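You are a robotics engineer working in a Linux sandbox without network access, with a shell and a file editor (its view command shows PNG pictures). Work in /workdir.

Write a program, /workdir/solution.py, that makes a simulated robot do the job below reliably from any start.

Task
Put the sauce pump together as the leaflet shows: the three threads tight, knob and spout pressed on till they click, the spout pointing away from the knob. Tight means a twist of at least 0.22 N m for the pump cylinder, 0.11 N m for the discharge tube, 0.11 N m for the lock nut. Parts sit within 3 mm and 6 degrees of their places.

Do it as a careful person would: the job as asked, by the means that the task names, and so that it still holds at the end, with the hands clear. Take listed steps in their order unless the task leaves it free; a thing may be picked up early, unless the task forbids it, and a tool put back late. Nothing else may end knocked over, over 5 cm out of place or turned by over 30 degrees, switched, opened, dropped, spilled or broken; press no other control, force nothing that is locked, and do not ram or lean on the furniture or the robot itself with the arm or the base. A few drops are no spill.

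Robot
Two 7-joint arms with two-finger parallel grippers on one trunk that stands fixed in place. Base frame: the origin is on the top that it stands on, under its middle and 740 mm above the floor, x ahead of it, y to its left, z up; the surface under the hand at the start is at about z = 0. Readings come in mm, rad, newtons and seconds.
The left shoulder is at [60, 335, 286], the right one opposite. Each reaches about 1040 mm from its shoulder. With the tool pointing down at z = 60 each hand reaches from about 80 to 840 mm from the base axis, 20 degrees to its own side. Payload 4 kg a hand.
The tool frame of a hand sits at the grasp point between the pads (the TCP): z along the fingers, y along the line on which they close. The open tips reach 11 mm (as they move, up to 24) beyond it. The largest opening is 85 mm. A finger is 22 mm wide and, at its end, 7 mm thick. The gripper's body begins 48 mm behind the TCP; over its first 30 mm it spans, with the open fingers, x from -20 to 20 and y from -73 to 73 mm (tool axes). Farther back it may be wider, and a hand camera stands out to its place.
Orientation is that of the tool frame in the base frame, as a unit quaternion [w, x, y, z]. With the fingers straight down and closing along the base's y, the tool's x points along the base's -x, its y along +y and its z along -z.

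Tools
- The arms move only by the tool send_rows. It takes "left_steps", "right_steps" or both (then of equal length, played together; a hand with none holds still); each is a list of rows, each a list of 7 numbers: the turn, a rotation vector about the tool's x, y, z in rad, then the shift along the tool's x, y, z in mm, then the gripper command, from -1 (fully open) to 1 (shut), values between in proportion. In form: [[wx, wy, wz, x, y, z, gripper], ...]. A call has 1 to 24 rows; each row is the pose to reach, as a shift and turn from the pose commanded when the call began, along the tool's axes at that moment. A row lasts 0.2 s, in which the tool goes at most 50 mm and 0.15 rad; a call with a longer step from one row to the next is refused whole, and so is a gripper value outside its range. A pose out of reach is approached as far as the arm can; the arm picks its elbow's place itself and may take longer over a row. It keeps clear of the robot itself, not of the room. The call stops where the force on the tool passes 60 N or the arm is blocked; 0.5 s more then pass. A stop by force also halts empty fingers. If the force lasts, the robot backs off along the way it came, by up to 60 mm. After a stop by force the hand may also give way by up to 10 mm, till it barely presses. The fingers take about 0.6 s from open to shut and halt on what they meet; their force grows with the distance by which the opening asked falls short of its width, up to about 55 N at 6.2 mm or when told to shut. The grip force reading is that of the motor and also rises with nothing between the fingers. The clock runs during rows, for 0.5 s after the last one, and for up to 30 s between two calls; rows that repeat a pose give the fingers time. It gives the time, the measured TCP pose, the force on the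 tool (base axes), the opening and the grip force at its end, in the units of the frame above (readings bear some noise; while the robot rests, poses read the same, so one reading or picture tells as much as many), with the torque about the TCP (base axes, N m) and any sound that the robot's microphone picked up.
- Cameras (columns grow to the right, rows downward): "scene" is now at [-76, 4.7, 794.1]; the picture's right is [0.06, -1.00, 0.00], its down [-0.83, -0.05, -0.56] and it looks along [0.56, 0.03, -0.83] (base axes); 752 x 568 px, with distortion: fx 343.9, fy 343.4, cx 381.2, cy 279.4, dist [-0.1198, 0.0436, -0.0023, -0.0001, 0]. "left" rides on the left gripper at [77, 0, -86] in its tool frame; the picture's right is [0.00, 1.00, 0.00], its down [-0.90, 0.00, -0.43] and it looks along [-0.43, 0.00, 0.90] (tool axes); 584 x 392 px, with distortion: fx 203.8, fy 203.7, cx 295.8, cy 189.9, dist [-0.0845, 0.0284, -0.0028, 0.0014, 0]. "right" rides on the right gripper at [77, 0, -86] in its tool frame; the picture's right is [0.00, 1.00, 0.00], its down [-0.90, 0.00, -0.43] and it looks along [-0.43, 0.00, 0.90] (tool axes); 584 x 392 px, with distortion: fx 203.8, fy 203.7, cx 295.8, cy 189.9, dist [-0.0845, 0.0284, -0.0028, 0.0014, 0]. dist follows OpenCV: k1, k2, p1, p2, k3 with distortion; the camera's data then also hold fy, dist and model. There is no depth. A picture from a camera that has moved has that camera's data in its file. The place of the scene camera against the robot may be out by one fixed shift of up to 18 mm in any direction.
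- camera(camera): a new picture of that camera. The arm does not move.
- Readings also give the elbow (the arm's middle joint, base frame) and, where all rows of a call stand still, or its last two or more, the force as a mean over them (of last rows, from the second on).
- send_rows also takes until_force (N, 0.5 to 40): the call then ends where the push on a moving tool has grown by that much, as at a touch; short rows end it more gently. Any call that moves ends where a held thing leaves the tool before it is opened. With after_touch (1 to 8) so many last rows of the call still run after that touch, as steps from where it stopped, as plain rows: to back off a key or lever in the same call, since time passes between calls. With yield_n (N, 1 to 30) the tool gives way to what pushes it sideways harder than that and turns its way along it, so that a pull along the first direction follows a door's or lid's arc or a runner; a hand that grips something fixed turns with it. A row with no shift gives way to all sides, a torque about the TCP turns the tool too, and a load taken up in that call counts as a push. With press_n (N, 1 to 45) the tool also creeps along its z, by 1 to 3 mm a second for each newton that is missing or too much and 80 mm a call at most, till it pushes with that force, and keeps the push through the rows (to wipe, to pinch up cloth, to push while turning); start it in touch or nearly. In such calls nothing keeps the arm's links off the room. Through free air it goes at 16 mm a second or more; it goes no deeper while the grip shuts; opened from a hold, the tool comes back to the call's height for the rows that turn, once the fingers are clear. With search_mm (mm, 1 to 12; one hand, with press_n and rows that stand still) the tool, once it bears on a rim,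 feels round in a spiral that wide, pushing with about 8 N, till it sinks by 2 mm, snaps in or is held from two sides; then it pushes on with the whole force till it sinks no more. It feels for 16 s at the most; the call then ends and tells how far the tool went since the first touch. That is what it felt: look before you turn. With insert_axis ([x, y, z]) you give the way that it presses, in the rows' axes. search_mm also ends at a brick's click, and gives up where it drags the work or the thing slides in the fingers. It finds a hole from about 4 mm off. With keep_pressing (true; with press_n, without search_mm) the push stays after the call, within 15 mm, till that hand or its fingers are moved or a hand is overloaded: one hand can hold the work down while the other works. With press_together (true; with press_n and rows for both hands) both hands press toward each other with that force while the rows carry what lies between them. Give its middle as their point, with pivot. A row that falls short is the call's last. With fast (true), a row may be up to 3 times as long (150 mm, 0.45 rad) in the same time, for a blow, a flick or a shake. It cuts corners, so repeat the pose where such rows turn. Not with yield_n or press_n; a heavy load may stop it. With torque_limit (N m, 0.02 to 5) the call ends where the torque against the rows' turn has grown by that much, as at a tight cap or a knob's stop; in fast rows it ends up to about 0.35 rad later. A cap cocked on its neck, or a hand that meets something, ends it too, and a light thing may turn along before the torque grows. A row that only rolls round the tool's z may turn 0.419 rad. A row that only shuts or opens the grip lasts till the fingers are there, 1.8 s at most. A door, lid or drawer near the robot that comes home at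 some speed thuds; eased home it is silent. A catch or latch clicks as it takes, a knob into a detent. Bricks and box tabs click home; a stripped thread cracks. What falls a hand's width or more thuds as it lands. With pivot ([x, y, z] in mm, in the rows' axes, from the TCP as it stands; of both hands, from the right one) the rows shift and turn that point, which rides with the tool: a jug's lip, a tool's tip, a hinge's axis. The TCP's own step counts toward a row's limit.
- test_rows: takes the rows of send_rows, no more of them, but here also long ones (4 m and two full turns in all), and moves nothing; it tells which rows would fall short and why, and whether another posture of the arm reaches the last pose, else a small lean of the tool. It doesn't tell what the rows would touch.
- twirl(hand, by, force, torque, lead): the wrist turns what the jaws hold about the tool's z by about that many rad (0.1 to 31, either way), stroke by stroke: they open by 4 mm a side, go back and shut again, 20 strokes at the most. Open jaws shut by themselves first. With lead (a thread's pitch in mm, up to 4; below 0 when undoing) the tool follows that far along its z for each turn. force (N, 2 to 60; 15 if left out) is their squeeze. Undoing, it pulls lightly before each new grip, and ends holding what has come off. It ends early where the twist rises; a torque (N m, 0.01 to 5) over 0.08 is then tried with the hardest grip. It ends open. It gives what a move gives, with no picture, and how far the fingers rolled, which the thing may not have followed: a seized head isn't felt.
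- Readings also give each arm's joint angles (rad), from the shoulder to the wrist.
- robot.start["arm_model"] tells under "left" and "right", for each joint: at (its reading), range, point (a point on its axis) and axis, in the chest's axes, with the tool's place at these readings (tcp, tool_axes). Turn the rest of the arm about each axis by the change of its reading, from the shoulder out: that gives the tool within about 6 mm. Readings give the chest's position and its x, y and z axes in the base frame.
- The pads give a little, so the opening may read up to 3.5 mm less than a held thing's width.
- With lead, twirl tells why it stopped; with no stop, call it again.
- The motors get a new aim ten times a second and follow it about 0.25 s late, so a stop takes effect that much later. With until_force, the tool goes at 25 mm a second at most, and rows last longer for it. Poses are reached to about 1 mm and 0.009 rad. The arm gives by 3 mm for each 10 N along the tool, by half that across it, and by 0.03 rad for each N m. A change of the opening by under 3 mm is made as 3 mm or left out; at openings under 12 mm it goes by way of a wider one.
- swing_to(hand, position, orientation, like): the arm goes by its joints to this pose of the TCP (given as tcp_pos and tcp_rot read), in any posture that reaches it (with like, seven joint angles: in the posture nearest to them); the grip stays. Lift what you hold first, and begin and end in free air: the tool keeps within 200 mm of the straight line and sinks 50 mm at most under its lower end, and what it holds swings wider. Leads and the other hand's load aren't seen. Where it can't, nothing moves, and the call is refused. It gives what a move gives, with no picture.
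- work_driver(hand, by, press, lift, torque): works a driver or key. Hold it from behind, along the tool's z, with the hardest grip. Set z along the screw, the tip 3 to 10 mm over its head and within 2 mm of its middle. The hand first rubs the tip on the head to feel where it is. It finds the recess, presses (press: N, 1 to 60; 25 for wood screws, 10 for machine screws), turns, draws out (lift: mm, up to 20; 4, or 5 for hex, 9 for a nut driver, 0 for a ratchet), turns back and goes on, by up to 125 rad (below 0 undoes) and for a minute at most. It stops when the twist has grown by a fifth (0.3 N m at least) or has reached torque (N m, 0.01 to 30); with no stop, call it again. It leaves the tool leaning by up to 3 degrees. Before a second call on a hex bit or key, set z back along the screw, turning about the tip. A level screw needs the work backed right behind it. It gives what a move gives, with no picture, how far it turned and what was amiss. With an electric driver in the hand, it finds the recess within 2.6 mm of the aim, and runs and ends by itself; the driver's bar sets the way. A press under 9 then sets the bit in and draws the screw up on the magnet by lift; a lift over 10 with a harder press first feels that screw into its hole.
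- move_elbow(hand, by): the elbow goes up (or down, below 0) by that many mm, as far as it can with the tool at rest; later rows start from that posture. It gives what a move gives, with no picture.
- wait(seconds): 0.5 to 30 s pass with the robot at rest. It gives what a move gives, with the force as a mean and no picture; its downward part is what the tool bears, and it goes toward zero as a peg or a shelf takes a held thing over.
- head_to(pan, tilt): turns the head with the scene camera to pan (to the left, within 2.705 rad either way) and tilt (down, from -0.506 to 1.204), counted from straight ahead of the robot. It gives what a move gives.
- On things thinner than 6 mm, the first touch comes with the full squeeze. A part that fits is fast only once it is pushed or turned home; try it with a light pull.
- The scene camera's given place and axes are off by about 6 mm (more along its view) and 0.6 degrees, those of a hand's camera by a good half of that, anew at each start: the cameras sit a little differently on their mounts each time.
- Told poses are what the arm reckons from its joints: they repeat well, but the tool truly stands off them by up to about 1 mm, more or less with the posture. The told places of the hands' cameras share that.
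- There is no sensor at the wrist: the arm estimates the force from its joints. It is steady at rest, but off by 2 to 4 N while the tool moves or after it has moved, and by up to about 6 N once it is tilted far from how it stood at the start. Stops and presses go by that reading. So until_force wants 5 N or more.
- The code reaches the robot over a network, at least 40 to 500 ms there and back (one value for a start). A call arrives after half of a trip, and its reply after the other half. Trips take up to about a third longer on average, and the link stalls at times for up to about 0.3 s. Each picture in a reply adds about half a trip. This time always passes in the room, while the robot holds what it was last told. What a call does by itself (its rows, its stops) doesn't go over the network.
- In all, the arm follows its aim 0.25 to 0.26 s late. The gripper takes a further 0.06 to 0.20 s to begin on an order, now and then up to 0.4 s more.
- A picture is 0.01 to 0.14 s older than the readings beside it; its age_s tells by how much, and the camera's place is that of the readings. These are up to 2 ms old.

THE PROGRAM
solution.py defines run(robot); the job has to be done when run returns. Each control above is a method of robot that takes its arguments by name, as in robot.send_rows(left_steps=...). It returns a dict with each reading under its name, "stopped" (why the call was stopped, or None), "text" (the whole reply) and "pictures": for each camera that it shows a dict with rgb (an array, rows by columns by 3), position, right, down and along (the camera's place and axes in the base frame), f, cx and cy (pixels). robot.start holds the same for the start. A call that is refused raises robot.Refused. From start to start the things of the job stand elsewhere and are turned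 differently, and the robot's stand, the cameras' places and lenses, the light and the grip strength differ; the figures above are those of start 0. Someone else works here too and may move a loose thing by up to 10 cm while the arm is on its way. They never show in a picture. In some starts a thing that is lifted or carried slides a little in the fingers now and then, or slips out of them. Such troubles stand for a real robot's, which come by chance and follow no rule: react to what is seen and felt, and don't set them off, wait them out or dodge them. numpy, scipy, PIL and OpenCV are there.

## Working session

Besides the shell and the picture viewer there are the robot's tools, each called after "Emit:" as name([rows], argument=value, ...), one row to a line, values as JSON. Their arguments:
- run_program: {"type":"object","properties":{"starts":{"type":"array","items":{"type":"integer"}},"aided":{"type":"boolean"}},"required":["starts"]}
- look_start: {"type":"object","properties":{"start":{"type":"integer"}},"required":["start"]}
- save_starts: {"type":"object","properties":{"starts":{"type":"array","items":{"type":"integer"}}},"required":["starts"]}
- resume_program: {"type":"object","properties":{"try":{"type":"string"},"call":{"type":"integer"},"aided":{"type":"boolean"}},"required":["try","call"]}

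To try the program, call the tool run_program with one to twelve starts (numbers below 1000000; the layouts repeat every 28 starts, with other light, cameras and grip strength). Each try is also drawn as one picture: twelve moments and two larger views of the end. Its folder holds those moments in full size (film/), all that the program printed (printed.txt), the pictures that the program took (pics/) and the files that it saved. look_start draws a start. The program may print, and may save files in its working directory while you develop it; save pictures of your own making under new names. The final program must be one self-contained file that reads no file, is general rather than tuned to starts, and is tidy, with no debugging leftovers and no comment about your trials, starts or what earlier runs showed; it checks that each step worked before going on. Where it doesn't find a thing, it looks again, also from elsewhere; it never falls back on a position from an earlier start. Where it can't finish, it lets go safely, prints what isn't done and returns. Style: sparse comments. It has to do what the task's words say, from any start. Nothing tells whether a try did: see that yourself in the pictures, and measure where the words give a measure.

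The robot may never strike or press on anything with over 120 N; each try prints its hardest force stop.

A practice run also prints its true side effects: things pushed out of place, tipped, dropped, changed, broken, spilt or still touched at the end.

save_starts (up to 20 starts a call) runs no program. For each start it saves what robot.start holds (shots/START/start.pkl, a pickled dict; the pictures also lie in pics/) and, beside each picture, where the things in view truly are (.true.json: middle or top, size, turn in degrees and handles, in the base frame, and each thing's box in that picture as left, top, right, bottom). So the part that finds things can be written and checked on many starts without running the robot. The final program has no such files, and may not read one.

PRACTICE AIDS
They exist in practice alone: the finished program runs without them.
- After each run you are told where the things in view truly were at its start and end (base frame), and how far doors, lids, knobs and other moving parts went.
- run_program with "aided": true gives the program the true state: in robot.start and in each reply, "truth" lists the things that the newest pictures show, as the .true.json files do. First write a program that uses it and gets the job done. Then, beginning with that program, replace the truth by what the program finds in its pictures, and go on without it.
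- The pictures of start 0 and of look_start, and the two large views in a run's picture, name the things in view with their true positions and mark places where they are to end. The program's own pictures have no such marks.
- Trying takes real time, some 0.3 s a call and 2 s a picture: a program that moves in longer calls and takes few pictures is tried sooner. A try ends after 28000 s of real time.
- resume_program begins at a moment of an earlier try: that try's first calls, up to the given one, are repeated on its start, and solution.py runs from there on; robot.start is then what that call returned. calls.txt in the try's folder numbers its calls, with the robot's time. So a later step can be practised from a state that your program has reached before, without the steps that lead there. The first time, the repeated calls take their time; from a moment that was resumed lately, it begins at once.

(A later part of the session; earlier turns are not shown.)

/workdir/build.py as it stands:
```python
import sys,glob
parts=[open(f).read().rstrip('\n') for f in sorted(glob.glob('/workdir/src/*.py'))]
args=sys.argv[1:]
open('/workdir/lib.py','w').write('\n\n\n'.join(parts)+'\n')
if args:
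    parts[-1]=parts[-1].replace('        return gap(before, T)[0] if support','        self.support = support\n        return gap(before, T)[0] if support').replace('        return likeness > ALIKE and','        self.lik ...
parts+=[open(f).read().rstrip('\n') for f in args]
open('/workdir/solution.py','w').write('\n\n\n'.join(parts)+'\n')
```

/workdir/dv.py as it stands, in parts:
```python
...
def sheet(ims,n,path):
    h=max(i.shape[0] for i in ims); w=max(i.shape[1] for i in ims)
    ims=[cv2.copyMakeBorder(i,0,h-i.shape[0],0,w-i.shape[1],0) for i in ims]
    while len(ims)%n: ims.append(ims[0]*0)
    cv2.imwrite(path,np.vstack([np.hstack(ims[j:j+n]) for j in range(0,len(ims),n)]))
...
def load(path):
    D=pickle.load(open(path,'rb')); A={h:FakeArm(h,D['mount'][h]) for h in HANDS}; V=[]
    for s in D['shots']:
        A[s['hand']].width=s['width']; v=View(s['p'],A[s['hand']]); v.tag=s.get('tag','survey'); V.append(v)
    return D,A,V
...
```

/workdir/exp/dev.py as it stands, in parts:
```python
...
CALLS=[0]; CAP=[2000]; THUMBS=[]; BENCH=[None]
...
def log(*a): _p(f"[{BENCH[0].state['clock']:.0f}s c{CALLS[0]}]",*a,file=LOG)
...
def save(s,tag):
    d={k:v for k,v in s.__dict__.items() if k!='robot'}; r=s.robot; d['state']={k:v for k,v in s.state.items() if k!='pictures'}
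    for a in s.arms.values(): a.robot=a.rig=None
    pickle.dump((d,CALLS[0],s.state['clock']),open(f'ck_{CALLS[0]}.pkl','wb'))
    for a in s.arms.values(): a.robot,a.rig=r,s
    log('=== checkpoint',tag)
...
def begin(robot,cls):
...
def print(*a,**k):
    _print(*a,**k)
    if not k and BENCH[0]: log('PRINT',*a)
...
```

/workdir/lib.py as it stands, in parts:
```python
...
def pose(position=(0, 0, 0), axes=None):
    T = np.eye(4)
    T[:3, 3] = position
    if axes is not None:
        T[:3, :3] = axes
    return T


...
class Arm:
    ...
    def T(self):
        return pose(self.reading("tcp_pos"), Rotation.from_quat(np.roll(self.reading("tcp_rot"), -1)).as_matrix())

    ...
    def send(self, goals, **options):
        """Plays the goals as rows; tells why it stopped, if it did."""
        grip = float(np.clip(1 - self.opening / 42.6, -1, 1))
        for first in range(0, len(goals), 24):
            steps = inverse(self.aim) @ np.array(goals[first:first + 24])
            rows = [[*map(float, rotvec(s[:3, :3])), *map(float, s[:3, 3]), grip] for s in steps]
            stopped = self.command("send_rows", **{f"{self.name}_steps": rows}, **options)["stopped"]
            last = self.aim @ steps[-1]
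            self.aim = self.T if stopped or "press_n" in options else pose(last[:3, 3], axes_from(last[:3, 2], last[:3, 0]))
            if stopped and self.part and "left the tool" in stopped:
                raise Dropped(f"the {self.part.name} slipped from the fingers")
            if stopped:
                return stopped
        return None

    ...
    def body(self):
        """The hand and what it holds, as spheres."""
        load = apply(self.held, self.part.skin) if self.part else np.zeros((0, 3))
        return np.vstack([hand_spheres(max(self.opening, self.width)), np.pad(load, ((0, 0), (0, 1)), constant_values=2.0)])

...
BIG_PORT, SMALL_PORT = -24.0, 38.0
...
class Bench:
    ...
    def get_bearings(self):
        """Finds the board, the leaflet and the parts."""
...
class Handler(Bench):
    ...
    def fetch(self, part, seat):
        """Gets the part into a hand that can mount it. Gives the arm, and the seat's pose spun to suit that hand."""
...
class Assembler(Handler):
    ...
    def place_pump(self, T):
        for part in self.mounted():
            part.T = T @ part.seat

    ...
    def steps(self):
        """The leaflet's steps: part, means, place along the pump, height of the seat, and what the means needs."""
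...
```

```bash
cd /workdir && export OMP_NUM_THREADS=1 && cat dv.py | head -40; ls runs/068_start232/pics | grep -E '^11[0-9][0-9].*png' | tr '\n' ' '; python3 - <<'E'
import json,glob,cv2
from dv import sheet
F=sorted(glob.glob('runs/068_start232/pics/11[3-9]?_*.png'))
for f in F:
    d=json.load(open(f[:-4]+'.json')); print(f[-14:],{k:d[k] for k in d if k in('position','along','down')})
sheet([cv2.imread(f) for f in F],2,'v/a.png')
F=sorted(glob.glob('runs/068_start229/pics/*.png'),key=lambda f:int(f.split('/')[-1].split('_')[0]))
print([f.split('/')[-1][:-4] for f in F])
E
```

```text
from lib import *
import pickle
def proj(p,P):
    d=np.asarray(P,float)-p['position']; x=d@p['right']; y=d@p['down']; z=np.maximum(d@p['along'],1e-3)
    x=x/z;y=y/z;k1,k2,p1,p2,k3=p['dist'];r=x*x+y*y;s=1+r*(k1+k2*r)
    return np.stack([p['f']*(x*s+2*p1*x*y+p2*(r+2*x*x))+p['cx'],p['fy']*(y*s+p1*(r+2*y*y)+2*p2*x*y)+p['cy']],-1)
def rect(p,o,a,b,ar,br,sc,grid=20):
    A,B=np.meshgrid(np.arange(ar[0],ar[1],1/sc),np.arange(br[0],br[1],1/sc))
    uv=proj(p,o+A[...,None]*a+B[...,None]*b).astype(np.float32)
    im=cv2.remap(p['rgb'][...,::-1].copy(),uv[...,0],uv[...,1],cv2.INTER_CUBIC)
    if grid:
        ov=im.copy()
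        for t in range(-1000,1000,grid):
            if ar[0]<t<ar[1]:
                x=int((t-ar[0])*sc); cv2.line(ov,(x,0),(x,9999),(0,255,0),1); cv2.putText(im,str(t),(x-8,12),0,.35,(0,255,255)); cv2.putText(ov,str(t),(x-8,12),0,.35,(0,255,255))
            if br[0]<t<br[1]:
                y=int((t-br[0])*sc); cv2.line(ov,(0,y),(9999,y),(0,255,0),1); cv2.putText(im,str(t),(0,y+4),0,.35,(0,255,255)); cv2.putText(ov,str(t),(0,y+4),0,.35,(0,255,255))
        im=cv2.addWeighted(im,.75,ov,.25,0)
    return im
def sheet(ims,n,path):
    h=max(i.shape[0] for i in ims); w=max(i.shape[1] for i in ims)
    ims=[cv2.copyMakeBorder(i,0,h-i.shape[0],0,w-i.shape[1],0) for i in ims]
    while len(ims)%n: ims.append(ims[0]*0)
    cv2.imwrite(path,np.vstack([np.hstack(ims[j:j+n]) for j in range(0,len(ims),n)]))
class FakeArm:
    def __init__(s,name,mount): s.name=name; s.mount=mount; s.correction=np.eye(4); s.width=85
def load(path):
    D=pickle.load(open(path,'rb')); A={h:FakeArm(h,D['mount'][h]) for h in HANDS}; V=[]
    for s in D['shots']:
        A[s['hand']].width=s['width']; v=View(s['p'],A[s['hand']]); v.tag=s.get('tag','survey'); V.append(v)
    return D,A,V
def overlay(view,items,c=None,half=(60,45),sc=4,solids=(),text=''):
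    if c is None: x0,y0=0,0; im=view.rgb[...,::-1]
    else:
        x,y=np.clip(np.int32(view.project(np.array(c,float))),0,[583,391]); x0,y0=x-half[0],y-half[1]
        im=cv2.copyMakeBorder(view.rgb[...,::-1],300,300,300,300,0)[y0+300:y0+300+2*half[1],x0+300:x0+300+2*half[0]]
    im=cv2.resize(im,None,fx=sc,fy=sc,interpolation=cv2.INTER_CUBIC)
    for k,(shape,T) in enumerate(items):
        p,_,_=shape.edges(apply(inverse(T),view.eye)); p=apply(T,p)
        if not len(p): continue
1103_right.png 1105_right.png 1108_right.png 1118_right.png 1121_right.png 1134_right.png 1136_right.png 1139_right.png 1141_right.png 1148_right.png 1150_right.png 1161_right.png 1163_right.png 1167_right.png 1169_right.png 1178_right.png 1180_right.png 1192_right.png 1194_right.png 1134_right.png {'position': [537.7, 4.8, 282.4], 'down': [-0.6676, -0.6055, 0.4331], 'along': [-0.3229, -0.2887, -0.9014]}
1136_right.png {'position': [532.9, -68.5, 282.2], 'down': [-0.6041, 0.6707, 0.4305], 'along': [-0.2895, 0.3186, -0.9026]}
1139_right.png {'position': [411.4, 54.8, 201.2], 'down': [-0.6338, -0.6397, 0.4348], 'along': [-0.3125, -0.3024, -0.9005]}
1141_right.png {'position': [410.8, -55.0, 201.4], 'down': [-0.6357, 0.6368, 0.4362], 'along': [-0.3056, 0.3113, -0.8999]}
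1148_right.png {'position': [544.7, 10.4, 375.9], 'down': [-0.6693, -0.6055, 0.4306], 'along': [-0.3213, -0.2867, -0.9026]}
1150_right.png {'position': [539.8, -74.8, 375.9], 'down': [-0.6051, 0.6679, 0.4332], 'along': [-0.2881, 0.3236, -0.9013]}
1161_right.png {'position': [537.3, 5.8, 332.4], 'down': [-0.6749, -0.5982, 0.4319], 'along': [-0.3207, -0.2894, -0.9019]}
1163_right.png {'position': [534.4, -68.3, 330.8], 'down': [-0.6005, 0.6694, 0.4375], 'along': [-0.2935, 0.3244, -0.8993]}
1167_right.png {'position': [567.9, 163.5, 177.8], 'down': [-0.6442, -0.6301, 0.4337], 'along': [-0.299, -0.3145, -0.9009]}
1169_right.png {'position': [570.2, 55.5, 177.7], 'down': [-0.6361, 0.6406, 0.4304], 'along': [-0.3117, 0.2969, -0.9026]}
1178_right.png {'position': [540.7, 7.4, 344.5], 'down': [-0.669, -0.606, 0.4301], 'along': [-0.3227, -0.2844, -0.9027]}
1180_right.png {'position': [536.9, -71.1, 344.6], 'down': [-0.6038, 0.6718, 0.429], 'along': [-0.2895, 0.3167, -0.9033]}
1192_right.png {'position': [537.2, 5.0, 336.4], 'down': [-0.6669, -0.6059, 0.4338], 'along': [-0.3225, -0.29, -0.9011]}
1194_right.png {'position': [533.0, -68.6, 337.5], 'down': [-0.6014, 0.6721, 0.4322], 'along': [-0.2897, 0.3207, -0.9018]}
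['000_scene', '000_left', '000_right', '013_scene', '017_right', '023_right', '025_right', '028_right', '038_left', '040_left', '043_left', '045_left', '049_left', '052_left', '061_right', '063_right', '070_left', '072_left', '076_left', '078_left', '089_left', '095_left', '097_left', '105_right', '107_right', '109_right', '115_right', '120_right', '122_right', '124_right', '132_left', '134_left', '136_left', '139_left', '141_left', '143_left', '149_right', '154_right', '157_right', '163_right', '165_right', '167_right', '174_left', '176_left', '178_left', '180_left', '183_left', '185_left', '188_left', '191_left', '193_left', '200_right', '202_right', '204_right', '207_right', '209_right', '218_right', '220_right', '232_right', '234_right', '237_right', '239_right', '245_right', '250_right', '253_right', '293_right', '296_right', '302_right', '304_right', '306_right', '311_right', '316_right', '318_right', '320_right', '326_left', '328_left', '331_left', '333_left', '335_left', '337_left', '343_right', '345_right', '347_right', '354_left', '356_left', '359_left', '361_left', '363_left', '365_left', '370_right', '375_right', '377_right', '379_right', '386_left', '388_left', '391_left', '393_left', '395_left', '397_left', '402_right', '404_right', '406_right', '413_left', '415_left', '417_left', '419_left', '421_left', '423_left', '429_right', '433_right', '435_right', '437_right', '443_left', '445_left', '448_left', '450_left', '452_left', '454_left', '461_right', '463_right', '465_right', '472_left', '474_left', '476_left', '478_left', '480_left', '482_left']
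```

View /workdir/v/a.png

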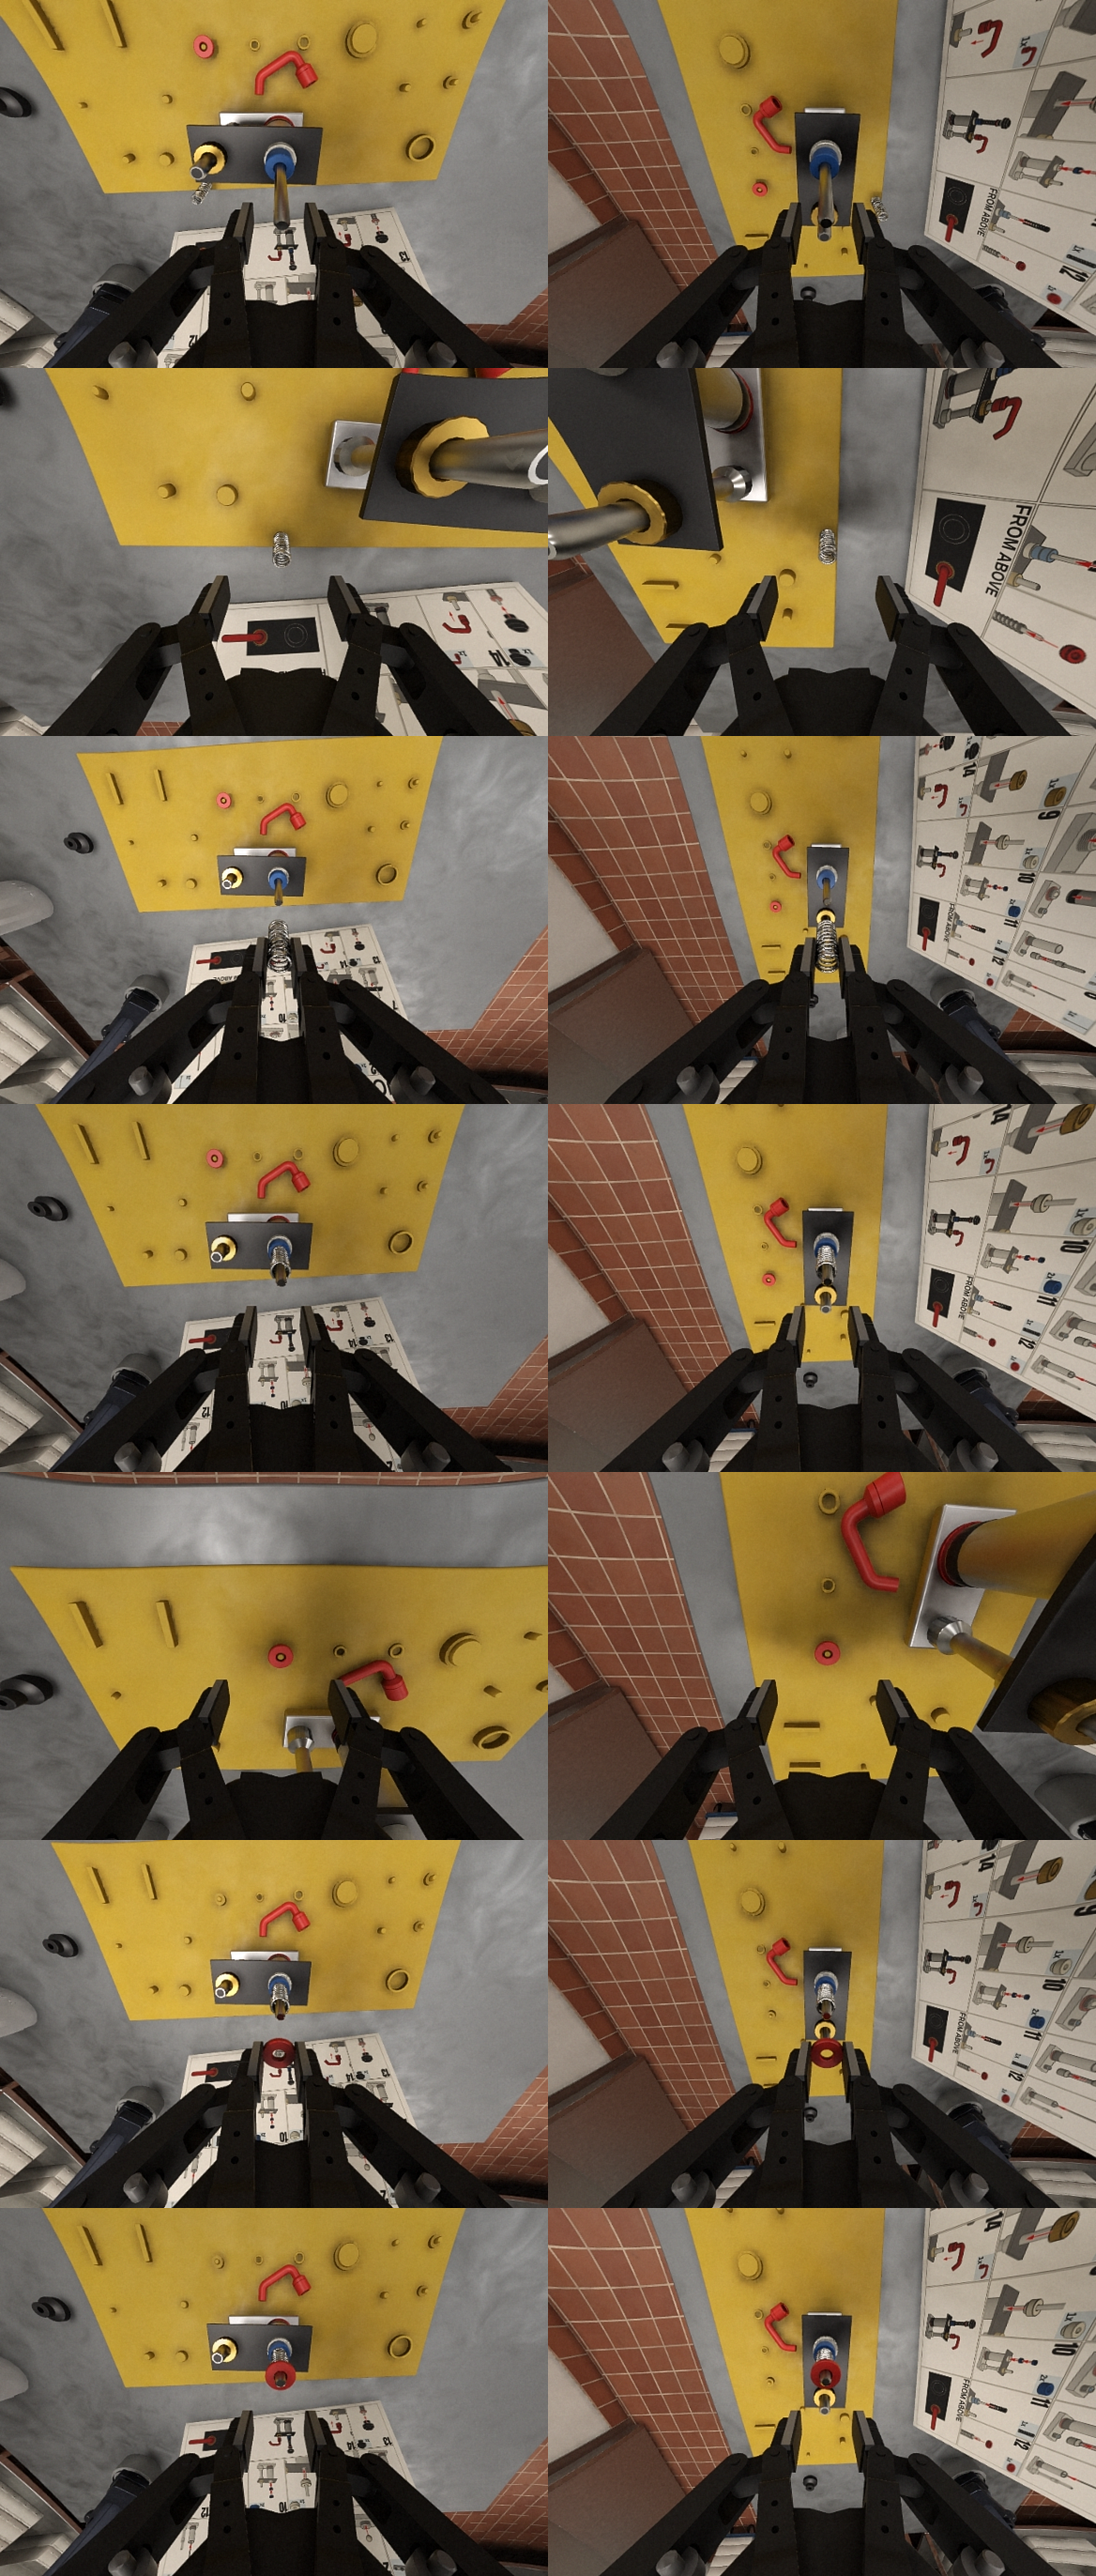

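```bash
cd /workdir && export OMP_NUM_THREADS=1 && python3 - <<'E'
import json,glob,cv2
from dv import sheet
F=sorted(glob.glob('runs/068_start232/pics/12??_*.png'))
for f in F:
    d=json.load(open(f[:-4]+'.json')); print(f[-14:],{k:d[k] for k in d if k in('position','along','down')})
sheet([cv2.imread(f) for f in F],2,'v/a.png')
L=[]
for n in '232 234 237 239 245 250 253 293 296 302 304 306'.split():
    f=glob.glob(f'runs/068_start229/pics/{n}_*.png')[0]; im=cv2.imread(f)[40:330,170:430]; im=cv2.resize(im,None,fx=1.2,fy=1.2); cv2.putText(im,n,(5,20),0,.6,(0,255,0),2); L.append(im)
sheet(L,4,'v/b.png')
E
sed -n 195,275p runs/068_start229/calls.txt | tr '\n' ';' | sed 's/send_rows/r/g'
```

```text
/1201_left.png {'position': [363.9, 281.5, 159.5], 'down': [0.8222, 0.0018, -0.5692], 'along': [-0.5692, -0.0, -0.8222]}
/1204_left.png {'position': [273.1, 371.8, 159.1], 'down': [0.0013, 0.8233, -0.5677], 'along': [-0.0053, -0.5676, -0.8233]}
195 553.8 s r;196 556.3 s r;197 556.7 s camera;198 560.2 s r;199 560.6 s camera;200 562.7 s r;201 565.3 s r;202 566.4 s r;203 567.6 s r;204 569.3 s r;205 569.7 s camera;206 575.9 s r;207 581.5 s r;208 585.2 s r;209 585.6 s camera;210 591.5 s r;211 596.6 s r;212 597.0 s camera;213 599.1 s r;214 601.1 s r;215 602.3 s r;216 603.4 s r;217 604.4 s r;218 605.5 s r;219 607.6 s r;220 608.7 s r;221 609.7 s r;222 610.8 s r;223 611.8 s r;224 612.9 s r;225 614.0 s r;226 616.4 s r;227 617.4 s r;228 618.5 s r;229 619.6 s r;230 621.8 s r;231 622.9 s r;232 623.9 s r;233 625.0 s r;234 626.0 s r;235 627.1 s r;236 628.2 s r;237 630.2 s r;238 631.3 s r;239 632.6 s r;240 633.6 s r;241 634.7 s r;242 635.8 s r;243 636.8 s r;244 639.2 s r;245 640.2 s r;246 641.7 s r;247 647.6 s r;248 653.3 s r;249 655.6 s r;250 655.9 s camera;251 661.9 s r;252 667.0 s r;253 667.3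 s camera;254 669.0 s r;255 670.6 s r;256 672.1 s r;257 674.5 s r;258 674.9 s camera;259 678.0 s r;260 678.3 s camera;261 681.5 s r;262 681.9 s camera;263 687.0 s r;264 693.0 s r;265 698.9 s r;266 701.1 s r;267 701.5 s camera;268 707.7 s r;269 713.4 s r;270 716.2 s r;271 716.5 s camera;272 719.0 s r;273 719.4 s camera;274 723.1 s r;275 723.4 s camera;
```

View /workdir/v/a.png

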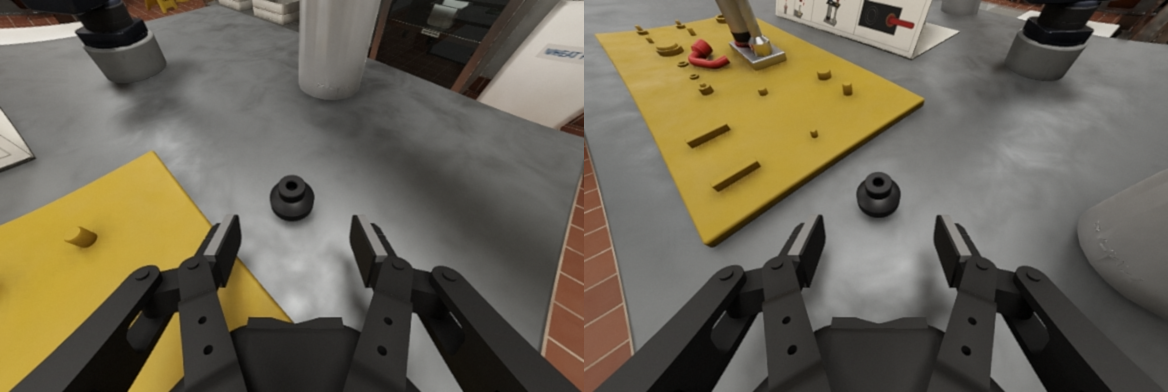

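View /workdir/v/b.png

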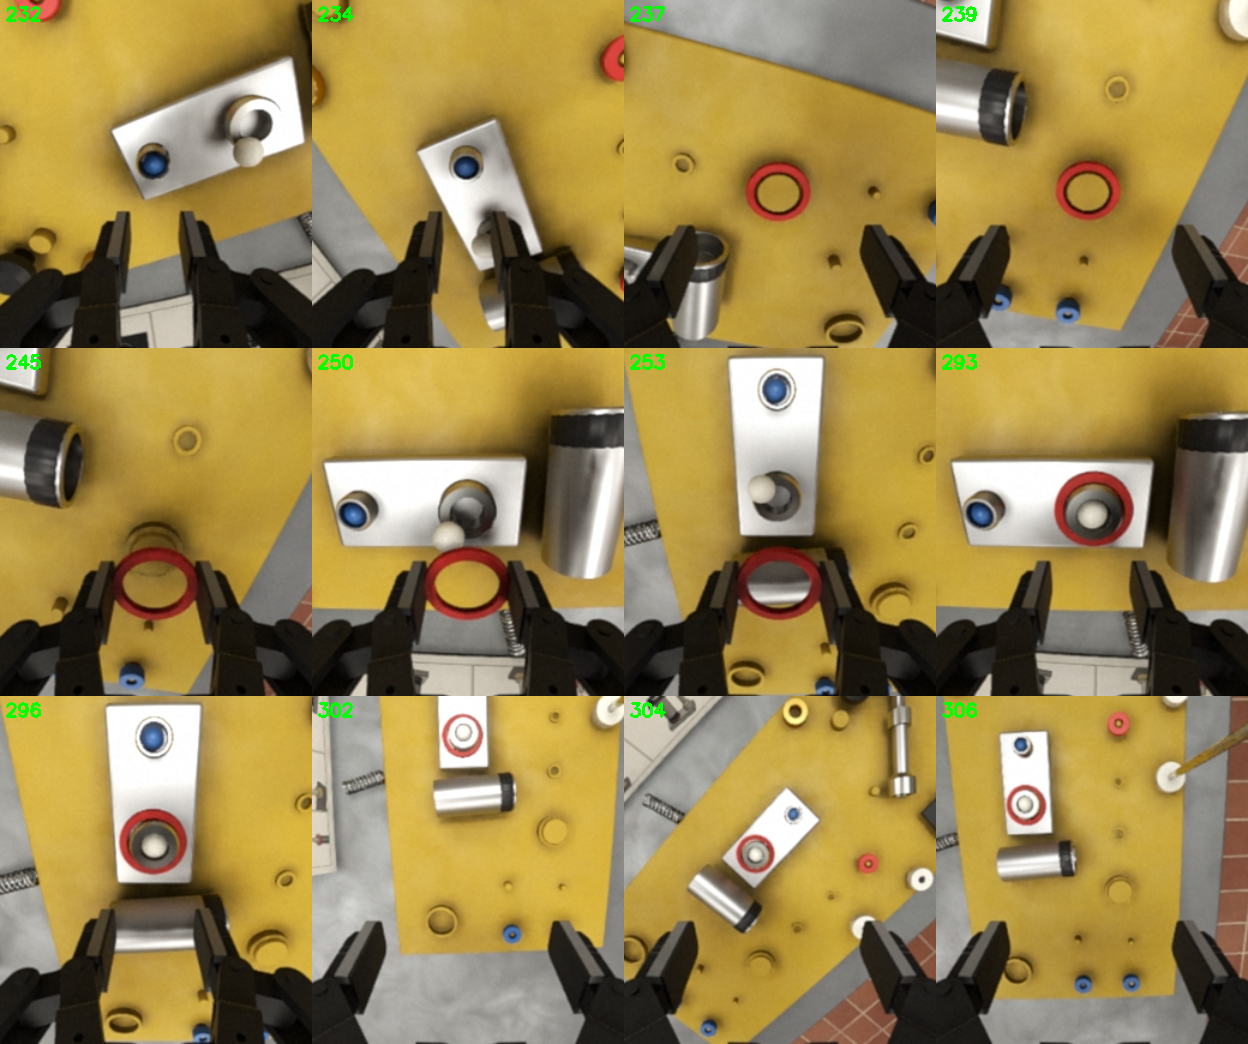

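```bash
cd /workdir && cat > exp/x_knob.py <<'E'
_rt=Arm.route
def rt(arm,goal,solids,onward,*a):
    r=_rt(arm,goal,solids,onward,*a)
    if r is None and arm.part and len(RT)<6:
        RT.append(1); BENCH[0].dbg=(goal,list(onward),solids); save(BENCH[0],'noroute'); log('NOROUTE',a,'q',arm.q,'T',arm.T[:3,3],arm.T[:3,2],'goal',goal[:3,3],goal[:3,2])
    return r
RT=[]
Arm.route=rt
def run(robot):
    s,fresh=begin(robot,Assembler); P=s.parts
    try:
        s.get_bearings(); save(s,'bearings'); CAP[0]=CALLS[0]+70
        for name,step,u,z,*_ in s.steps()[:13]: P[name].seat=pose((u,0,z))
        s.place_pump(s.body.T); s.recheck=lambda *a:[]; del s.recheck
        s.fetch(P['knob'],s.body.T@pose((BIG_PORT,0,208.5)))
    except Exception: log(traceback.format_exc()); print(traceback.format_exc()[-200:])
E
python3 build.py exp/dev.py exp/x_knob.py; cat src/h_search.py | sed -n 1,140p
```

```text
def open_pixels(view, solids):
    """1 where the picture shows the table or what lies on it, 0 where one of the solids is in the way."""
    rows, columns = view.rgb.shape[:2]
    uv = np.stack(np.meshgrid(np.arange(1, columns, 3.0), np.arange(1, rows, 3.0)), 2)
    rays = cv2.undistortPoints(((uv - view.centre) / view.focal).reshape(-1, 1, 2), np.eye(3), view.dist)[:, 0]
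    rays, eye = np.column_stack([rays, np.ones(len(rays))]) @ view.place[:3, :3].T, view.eye
    ground = eye + rays * (eye[2] / np.maximum(-rays[:, 2:], 0.2))
    free = rays[:, 2] < -0.2
    for solid in solids:
        free[free] = ~solid.hides(ground[free], eye, 2.5)
    return cv2.resize(free.reshape(uv.shape[:2]).astype(np.float32), (columns, rows))


def resting(part, axes, place):
    """The part's pose with its middle over the place and its lowest point at the place's height."""
    lowest = (part.skin @ axes.T)[:, 2].min() if not isinstance(part, Ball) else (axes @ part.middle)[2] - part.size
    return pose(place - (axes @ part.middle) * (1, 1, 0) - lowest * UP, axes)


class Search:
    """Edges and colours of several views, gathered on level planes, in which outlines are tried everywhere."""

    CELL, STEP, LEVELS, BINS, RIM = 2.0, 6.0, 11, 8, 46

    def __init__(self, views, board, known, low, high):
        self.board = board
        self.grid = np.stack(np.meshgrid(*[np.arange(a, b, self.CELL) for a, b in zip(low, high)], [0.0]), -1)[:, :, 0]
        rows, columns = self.grid.shape[:2]
        rims = [bar((*(BOARD_MIDDLE + BOARD_HALF * a), 8), (*(BOARD_MIDDLE + BOARD_HALF * b), 8), 0.5, 4).moved(board)
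                for a, b in (((1, 1), (1, -1)), ((1, -1), (-1, -1)), ((-1, -1), (-1, 1)), ((-1, 1), (1, 1)))]
        layers = [(v, open_pixels(v, v.blinds + known), open_pixels(v, rims)) for v in views]
        self.edges = np.zeros((self.LEVELS, self.BINS, rows + 2 * self.RIM, columns + 2 * self.RIM), np.int8)
        self.colours = np.zeros((self.LEVELS, len(COLOURS)) + self.edges.shape[2:], np.int8)
        inner = np.s_[self.RIM:-self.RIM, self.RIM:-self.RIM]
        for level in range(self.LEVELS):
            points = apply(board, self.grid + UP * level * self.STEP).astype(np.float32)
            total = sum(self.contribution(points, *layer) for layer in layers)
            mean = total[..., 1:3] / (total[..., :1] + 0.02)
            for k in range(self.BINS):
                angle = 2 * np.pi * k / self.BINS
                along = cv2.GaussianBlur(mean[..., 0] * np.cos(angle) + mean[..., 1] * np.sin(angle), (0, 0), 0.6)
                self.edges[level, k][inner] = 100 * np.clip(along, -0.15, 0.6)
            self.colours[level][(slice(None), *inner)] = np.moveaxis(total[..., 4:] / (total[..., 3:4] + 0.02), 2, 0) / 2.55

    def contribution(self, points, view, free, off_rims):
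        coarse = points[::4, ::4]
        way = view.eye - coarse
        far = np.linalg.norm(way, axis=2)
        wide = np.stack(np.meshgrid(np.arange(points.shape[1]) / 4, np.arange(points.shape[0]) / 4), 2).astype(np.float32)
        spread = cv2.remap(np.dstack([view.project(coarse), (way[..., 2] / far) ** 4 * (250 / far) ** 2]).astype(np.float32),
                           wide, None, cv2.INTER_LINEAR, borderMode=cv2.BORDER_REPLICATE)
        uv = np.ascontiguousarray(spread[..., :2])
        weight = cv2.erode(cv2.remap(free, uv, None, cv2.INTER_LINEAR), np.ones((3, 3))) * spread[..., 2]
        tones = sample(view.tones, uv)
        gx, gy = (cv2.Sobel(tones, cv2.CV_32F, *d, scale=0.125) for d in ((1, 0), (0, 1)))
        scale = 1 / ((gx * gx + gy * gy).sum(2) + 0.035**2)
        ones, trust = np.ones_like(weight), sample(off_rims, uv)
        found = [trust, (gy * gy - gx * gx).sum(2) * scale * trust, -2 * (gx * gy).sum(2) * scale * trust]
        return np.dstack(found + [ones, cv2.remap(view.colours, uv, None, cv2.INTER_NEAREST)]) * weight[..., None]

    def mean(self, maps, points, kinds):
        rows, columns = self.grid.shape[:2]
        total = np.zeros((rows, columns), np.int16)
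        cells = np.round(points / (self.CELL, self.CELL, self.STEP)).astype(int) + (self.RIM, self.RIM, 0)
        for (x, y, level), kind in zip(cells, kinds):
            total += maps[min(level, self.LEVELS - 1), kind, y:y + rows, x:x + columns]
        return total * np.float32(0.01 / len(points))

    def proposals(self, part, count):
        """The likeliest few poses of the part for each way that it can rest."""
        outside = (np.abs(self.grid[..., :2] - BOARD_MIDDLE) - BOARD_HALF).max(axis=2)
        surfaces = [(BOARD_TOP, outside < 0.5 * part.size), (0.0, outside > -0.5 * part.size)]
        inner, found = part.core, []
        for rest in part.rests():
            base = resting(part, rest, np.zeros(3))
            shape = part.shape.moved(base)
            points, tangents, _ = shape.edges(UP * 3000)
            if (points[:, 2] < 54).sum() < 12:
                points, tangents = shape.creases[:, :3], shape.creases[:, 3:6]
            keep = thinned(np.flatnonzero(points[:, 2] < 54), 70)
            points, slopes = points[keep], np.arctan2(tangents[keep, 1], tangents[keep, 0])
            inside = apply(base, inner)
            inside = inside[inside[:, 2] < 54]
            turns = 1 if part.round and abs(rest[2, 2]) > 0.99 else int(1.3 * part.size) + 4
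            best, poses, which = np.zeros(outside.shape, np.float32), [], np.zeros(outside.shape, np.int16)
            for yaw in np.linspace(0, 2 * np.pi, turns, endpoint=False):
                bins = np.round((slopes + yaw) * self.BINS / np.pi).astype(int) % self.BINS
                for height, allowed in surfaces:
                    T = pose(UP * height, rot(UP * yaw))
                    tint = self.mean(self.colours, apply(T, inside), [COLOURS.index(part.colour)] * len(inside))
                    outline = self.mean(self.edges, apply(T, points), bins)
                    score = (0.3 * tint**2 if part.colour == "wire" else (outline + 0.03) * (0.1 + tint)) * allowed
                    which[score > best] = len(poses)
                    best = np.maximum(best, score)
                    poses.append(T @ base)
            peaks = np.argwhere((best == cv2.dilate(best, np.ones((7, 7)))) & (best > 0.02))
            peaks = sorted(map(tuple, peaks), key=lambda at: -best[at])[:count]
            found += [(best[at], self.board @ pose(self.grid[at]) @ poses[which[at]]) for at in peaks]
        top = max((score for score, _ in found), default=0)
        return [T for score, T in found if score > 0.3 * top]


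def tint(part, T, views, solids):
    """How far the pictures show the part's colour where it would be."""
    points, seen = apply(T, part.core), []
    for view in views:
        uv = view.project(points[view.sees(points, solids)]).round().astype(int)
        seen += list(view.colours[uv[:, 1], uv[:, 0], COLOURS.index(part.colour)])
    return float(np.sum(seen)) / 255 / (len(seen) + 1)


def showing(part, base, spots, view, solids):
    """For the part shifted from the base pose to each spot: the shares of it in view, in its colour and in outline."""
    def pixels(points):
        return view.project(spots[:, None] + apply(base, points))

    seen = view.sees((spots[:, None] + apply(base, part.core)).reshape(-1, 3), solids).reshape(len(spots), -1)
    colours = sample(view.colours[..., COLOURS.index(part.colour)], pixels(part.core)) / 255
    points, tangents, _ = part.shape.edges(apply(inverse(base), view.eye - spots.mean(axis=0)))
    keep = thinned(np.arange(len(points)), 30)
    uv = pixels(points[keep])
    across = 1.5 * unit(pixels(points[keep] + tangents[keep]) - uv)[..., ::-1] * (1, -1)
    steps = np.linalg.norm(sample(view.tones, uv + across) - sample(view.tones, uv - across), axis=2)
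    return np.array([seen.mean(axis=1), (colours * seen).mean(axis=1), ramp(steps, 0.01, 0.06).mean(axis=1) * seen.mean(axis=1)])


def perches(part, spots, views, solids):
    """For each way that a small part can rest, its poses over the few spots where it shows best."""
    found = []
    for rest in [rest for rest in part.rests() if not 0.1 < abs(rest[2, 2]) < 0.99]:
        bases = [resting(part, rot(UP * turn) @ rest, np.zeros(3)) for turn in SPINS[:1 if abs(rest[2, 2]) > 0.99 else 16:2]]
        seen, colour, outline = np.swapaxes([sum(showing(part, T, spots, v, solids) for v in views) for T in bases], 0, 1)
        scores = colour * outline / (seen + 0.4) ** 2 * (colour > 0.35 * seen)
        for _ in range(3):
            k, at = np.unravel_index(scores.argmax(), scores.shape)
            found += [shifted(bases[k], spots[at])] * int(scores[k, at] > 0.12)
            scores[:, np.linalg.norm(spots - spots[at], axis=1) < 8] = 0
    return found
```

Emit:
run_program(starts=[232])

```text
start 232: the program ran to its end; ended at 217 s after 55 calls; force stops 0; side effects: none; picture: runs/069_start232/film.png
truly, at the start (base frame, mm): large valve ball middle [386.0, 27.0, 20.0], turned 72.0 degrees; small valve ball middle [681.0, -65.0, 19.0], turned 141.0 degrees; cylinder seal middle [651.0, -28.0, 23.0], turned 135.0 degrees; plunger middle [610.0, -267.0, 96.0], turned 67.0 degrees; bridge plate middle [435.0, 230.0, 24.0], turned 135.0 degrees; guide bush middle [642.0, 41.0, 20.0], turned -141.0 degrees; gauging collar middle [752.0, -108.0, 22.0], turned 135.0 degrees; gauging collar middle [706.0, -154.0, 22.0], turned 135.0 degrees; return spring middle [358.0, -1.0, 37.0], turned 37.0 degrees; spring washer middle [516.0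, 106.0, 24.0], turned 135.0 degrees; pump cylinder middle [772.0, -51.0, 33.0], turned -140.0 degrees; discharge tube middle [487.0, -130.0, 23.0], turned -84.0 degrees; lock nut middle [385.0, 156.0, 18.0], turned -30.0 degrees; pump knob middle [274.0, 277.0, 16.0], turned -16.0 degrees; pump spout middle [553.0, 14.0, 21.0], turned 164.0 degrees; sauce pump leaflet middle [318.0, -220.0, 133.0], turned 140.0 degrees
truly, at the end (base frame, mm): large valve ball middle [386.0, 27.0, 20.0], turned 72.0 degrees; small valve ball middle [681.0, -65.0, 19.0], turned 141.0 degrees; cylinder seal middle [651.0, -28.0, 23.0], turned 135.0 degrees; plunger middle [610.0, -267.0, 96.0], turned 67.0 degrees; bridge plate middle [435.0, 230.0, 24.0], turned 135.0 degrees; guide bush middle [642.0, 41.0, 20.0], turned -141.0 degrees; gauging collar middle [752.0, -108.0, 22.0], turned 135.0 degrees; gauging collar middle [706.0, -154.0, 22.0], turned 135.0 degrees; return spring middle [358.0, -1.0, 37.0], turned 37.0 degrees; spring washer middle [516.0, 106.0, 24.0], turned 135.0 degrees; pump cylinder middle [772.0, -51.0, 33.0], turned -140.0 degrees; discharge tube middle [487.0, -130.0, 23.0], turned -84.0 degrees; lock nut middle [385.0, 156.0, 18.0], turned -30.0 degrees; pump knob middle [274.0, 277.0, 16.0], turned -16.0 degrees; pump spout middle [553.0, 14.0, 21.0], turned 164.0 degrees; pump body middle [484.0, -10.0, 25.0], turned 135.0 degrees
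,*a,**k)
           ~^^^^^^^^^^
  File "solution.py", line 1753, in take
    raise Trouble(f"the {arm.name} hand can't get at the {part.name}")
<run_path>.Trouble: the left hand can't get at the knob
```

```bash
cd /workdir && cut -c1-250 runs/069_start232/log.txt | head -20; sed -n 140,240p src/h_search.py
```

```text
[100s c38] search 16.9s 10 views; missing []
[170s c53] bearings 24.5s [483.59  -9.41   0.35] [array([-0.63,  2.54, -2.83]), array([-2.06, -1.91, -9.85])]
[170s c53]    body [ 0  0 25] t0 | white ball [96 42 22] t0 | blue ball [-178 -101   19] t0 | seal [-130 -105   22] t1 | cylinder [-232 -176   34] t89 | discharge tube [-86  82  22] t83 | plunger [-270   93   96] t0 | bridge plate [ 206 -136   23] t1
[170s c53] === checkpoint bearings
[170s c53] plan knob 107.6s left to [192.  -44.7  28.6] t70.0 w 37.8 pitch 120 tool tilt 60 -> 50 from [353.3 -55.4  15. ] t 179.7
[216s c55]   ! take the left hand can't get at the knob
[216s c55] Traceback (most recent call last):
  File "solution.py", line 2691, in run
    s.fetch(P['knob'],s.body.T@pose((BIG_PORT,0,208.5)))
    ~~~~~~~^^^^^^^^^^^^^^^^^^^^^^^^^^^^^^^^^^^^^^^^^^^^^
  File "solution.py", line 1871, in fetch
    taken = self.take(arm, part, way)
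  File "solution.py", line 2527, in g
    try: r=f(s,*a,**k)
           ~^^^^^^^^^^
  File "solution.py", line 1753, in take
    raise Trouble(f"the {arm.name} hand can't get at the {part.name}")
<run_path>.Trouble: the left hand can't get at the knob

[216s c55] PRINT ,*a,**k)

def band_contrast(cylinder, T, views, solids):
    """How much darker the cylinder looks where its knurled band should be than at its other end."""
    shades = ([], [])
    for view in views:
        x, y, _ = apply(inverse(T), view.eye)
        patch = np.array([20.5 * heading(np.arctan2(y, x) + a) + z * UP for a in np.linspace(-0.9, 0.9, 9) for z in (-3, 0, 3)])
        for shade, height in zip(shades, (9.0, cylinder.height - 9.0)):
            points = apply(T, patch + height * UP)
            shade += list(sample(view.tones, view.project(points)[None])[0, view.sees(points, solids), 0])
    return np.mean(shades[1]) - np.mean(shades[0]) if min(map(len, shades)) > 10 else 0.0


def hover(part, T, board):
    """How far the part's lowest point is over the board or the table."""
    points = apply(inverse(board) @ T, part.skin if not isinstance(part, Ball) else [part.middle])
    ground = BOARD_TOP * (np.abs(points[:, :2] - BOARD_MIDDLE) < BOARD_HALF - 2).all(axis=1)
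    return (points[:, 2] - ground).min() - part.size * isinstance(part, Ball)


def settle_on(part, T, views, solids, spread, board):
    """Fits a resting part near T to the views. Gives its pose and its likeness, about 1 for the real thing."""
    points, chosen = apply(T, part.core), []
    for view in sorted(views, key=lambda v: norm(v.eye - points.mean(axis=0))):
        if len(chosen) < 4 and view.sees(points, solids, 10).mean() > 0.35:
            chosen.append(view)
    if isinstance(part, Ball):
        turns = np.zeros((6, 0))
    elif part.round:
        flat = abs(T[2, 2]) > 0.99 and part.height > 0.8 * part.size
        turn = spread * (0.012 if flat else min(0.06, 2.0 / part.size))
        turns = freedom(0, (turn, turn, 0), T[:3, :3])
    else:
        turns = freedom(0, spread * 0.035)
    free = np.hstack([freedom((spread, spread, min(spread, 3.0))), turns])
    T, support = fit(part.shape, T, chosen, free, solids, layer=part.layer)
    space = hover(part, T, board)
    if chosen and 0.8 < abs(space) and space < 4:
        sight = unit(sum(unit(view.eye - apply(T, part.middle)) for view in chosen))
        down = fit(part.shape, shifted(T, -space * sight / max(sight[2], 0.5)), chosen,
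                   np.hstack([freedom((1.5, 1.5, 0.2)), 0.3 * turns]), solids, layer=part.layer, tries=200)
        T, support = down if space < -1.5 or down[1] > 0.88 * support else (T, support)
    mirrors = part.colour == "steel" and part.round and abs(T[2, 2]) > 0.98
    return T, support * (0.25 + 0.75 * max(tint(part, T, chosen, solids), 0.65 * mirrors)) / part.usual


def try_rests(part, found, views, solids, board):
    """Tries the fit again with a round part resting in each of its ways."""
    T = found[0]
    turns = np.arctan2(T[1, 2], T[0, 2]) + SPINS[::4]
    place = np.r_[apply(T, part.middle)[:2], apply(T, part.skin)[:, 2].min() - hover(part, T, board)]
    for rest in part.rests() if part.round and not isinstance(part, Ball) else ():
        for turn in turns if abs(rest[2, 2]) < 0.99 else turns[:1]:
            rival = settle_on(part, resting(part, rot(UP * turn) @ rest, place), views, solids, 3.0, board)
            found = rival if rival[1] > found[1] + 0.06 else found
    return found


def polish(part, found, views, solids, tries, board):
    """Tries the fit again from turned poses, for a part that leans on something."""
    rng = np.random.default_rng(2)
    for _ in range(0 if isinstance(part, Ball) else tries):
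        T = found[0]
        start = motion(np.r_[0, 0, 0, rng.normal(size=3) * min(0.4, 9 / part.size)], apply(T, part.middle)) @ T
        found = max(found, settle_on(part, start, views, solids, 3.5, board), key=lambda f: f[1])
    return found


def find_board(views):
    """The board's rough pose, from its colour; it may be the wrong way round."""
    grid = np.stack(np.meshgrid(np.arange(0, 1100, 3.0), np.arange(-600, 600, 3.0), [BOARD_TOP]), -1)[:, :, 0]
    votes = np.zeros(grid.shape[:2])
    for view in views:
        uv = view.project(grid).astype(np.float32)
        hue, depth, light = np.moveaxis(cv2.cvtColor(sample(view.rgb, uv), cv2.COLOR_RGB2HSV), 2, 0)
        yellow = (hue > 15) & (hue < 38) & (depth > 120) & (light > 40)
        votes += (yellow - 0.4) * cv2.remap(open_pixels(view, view.blinds), uv, None, cv2.INTER_NEAREST)
    mask = cv2.morphologyEx(np.uint8(votes > 0), cv2.MORPH_OPEN, np.ones((3, 3)))
    count, labels, stats, _ = cv2.connectedComponentsWithStats(mask)
    if count < 2:
        return None
    centre, size, angle = cv2.minAreaRect(grid[labels == 1 + np.argmax(stats[1:, 4])][:, :2].astype(np.float32))
    if np.abs(np.sort(size)[::-1] - 2 * BOARD_HALF).max() > 45:
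        return None
    return pose((*centre, 0), rot(UP * np.radians((angle + 90 * (size[0] < size[1])) % 180))) @ pose((*-BOARD_MIDDLE, 0))


def find_leaflet(view, board, views):
    """The leaflet's pose behind the board, roughly from the scene's view and then from the others."""
    poses = np.array([board @ pose((u, v, 0), rot(UP * yaw)) for u in range(-200, 201, 12) for v in range(220, 340, 8)
                      for yaw in np.arange(-0.4, 0.41, 0.04)], np.float32)
    points, tangents, _ = LEAFLET.edges(apply(inverse(board @ pose((0, 270, 0))), view.eye))
    keep = thinned(np.arange(len(points)), 70)
    tones, scores = cv2.GaussianBlur(view.tones[..., 0], (0, 0), 1.5), []
    for batch in np.array_split(poses, 20):
        uv, ahead = (view.project(p @ batch[:, :3, :3].transpose(0, 2, 1) + batch[:, None, :3, 3])
                     for p in (points[keep], points[keep] + tangents[keep]))
        across = 2.5 * unit(ahead - uv)[..., ::-1] * (1, -1)
        scores.append(np.minimum(np.abs(sample(tones, uv + across) - sample(tones, uv - across)), 0.15).mean(axis=1))
    rough = poses[np.argsort(-np.concatenate(scores))[:24:4]].astype(float)
    return max((fit(LEAFLET, T, views, freedom((18, 14, 0), (0, 0, 0.03))) for T in rough), key=lambda f: f[1])
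```

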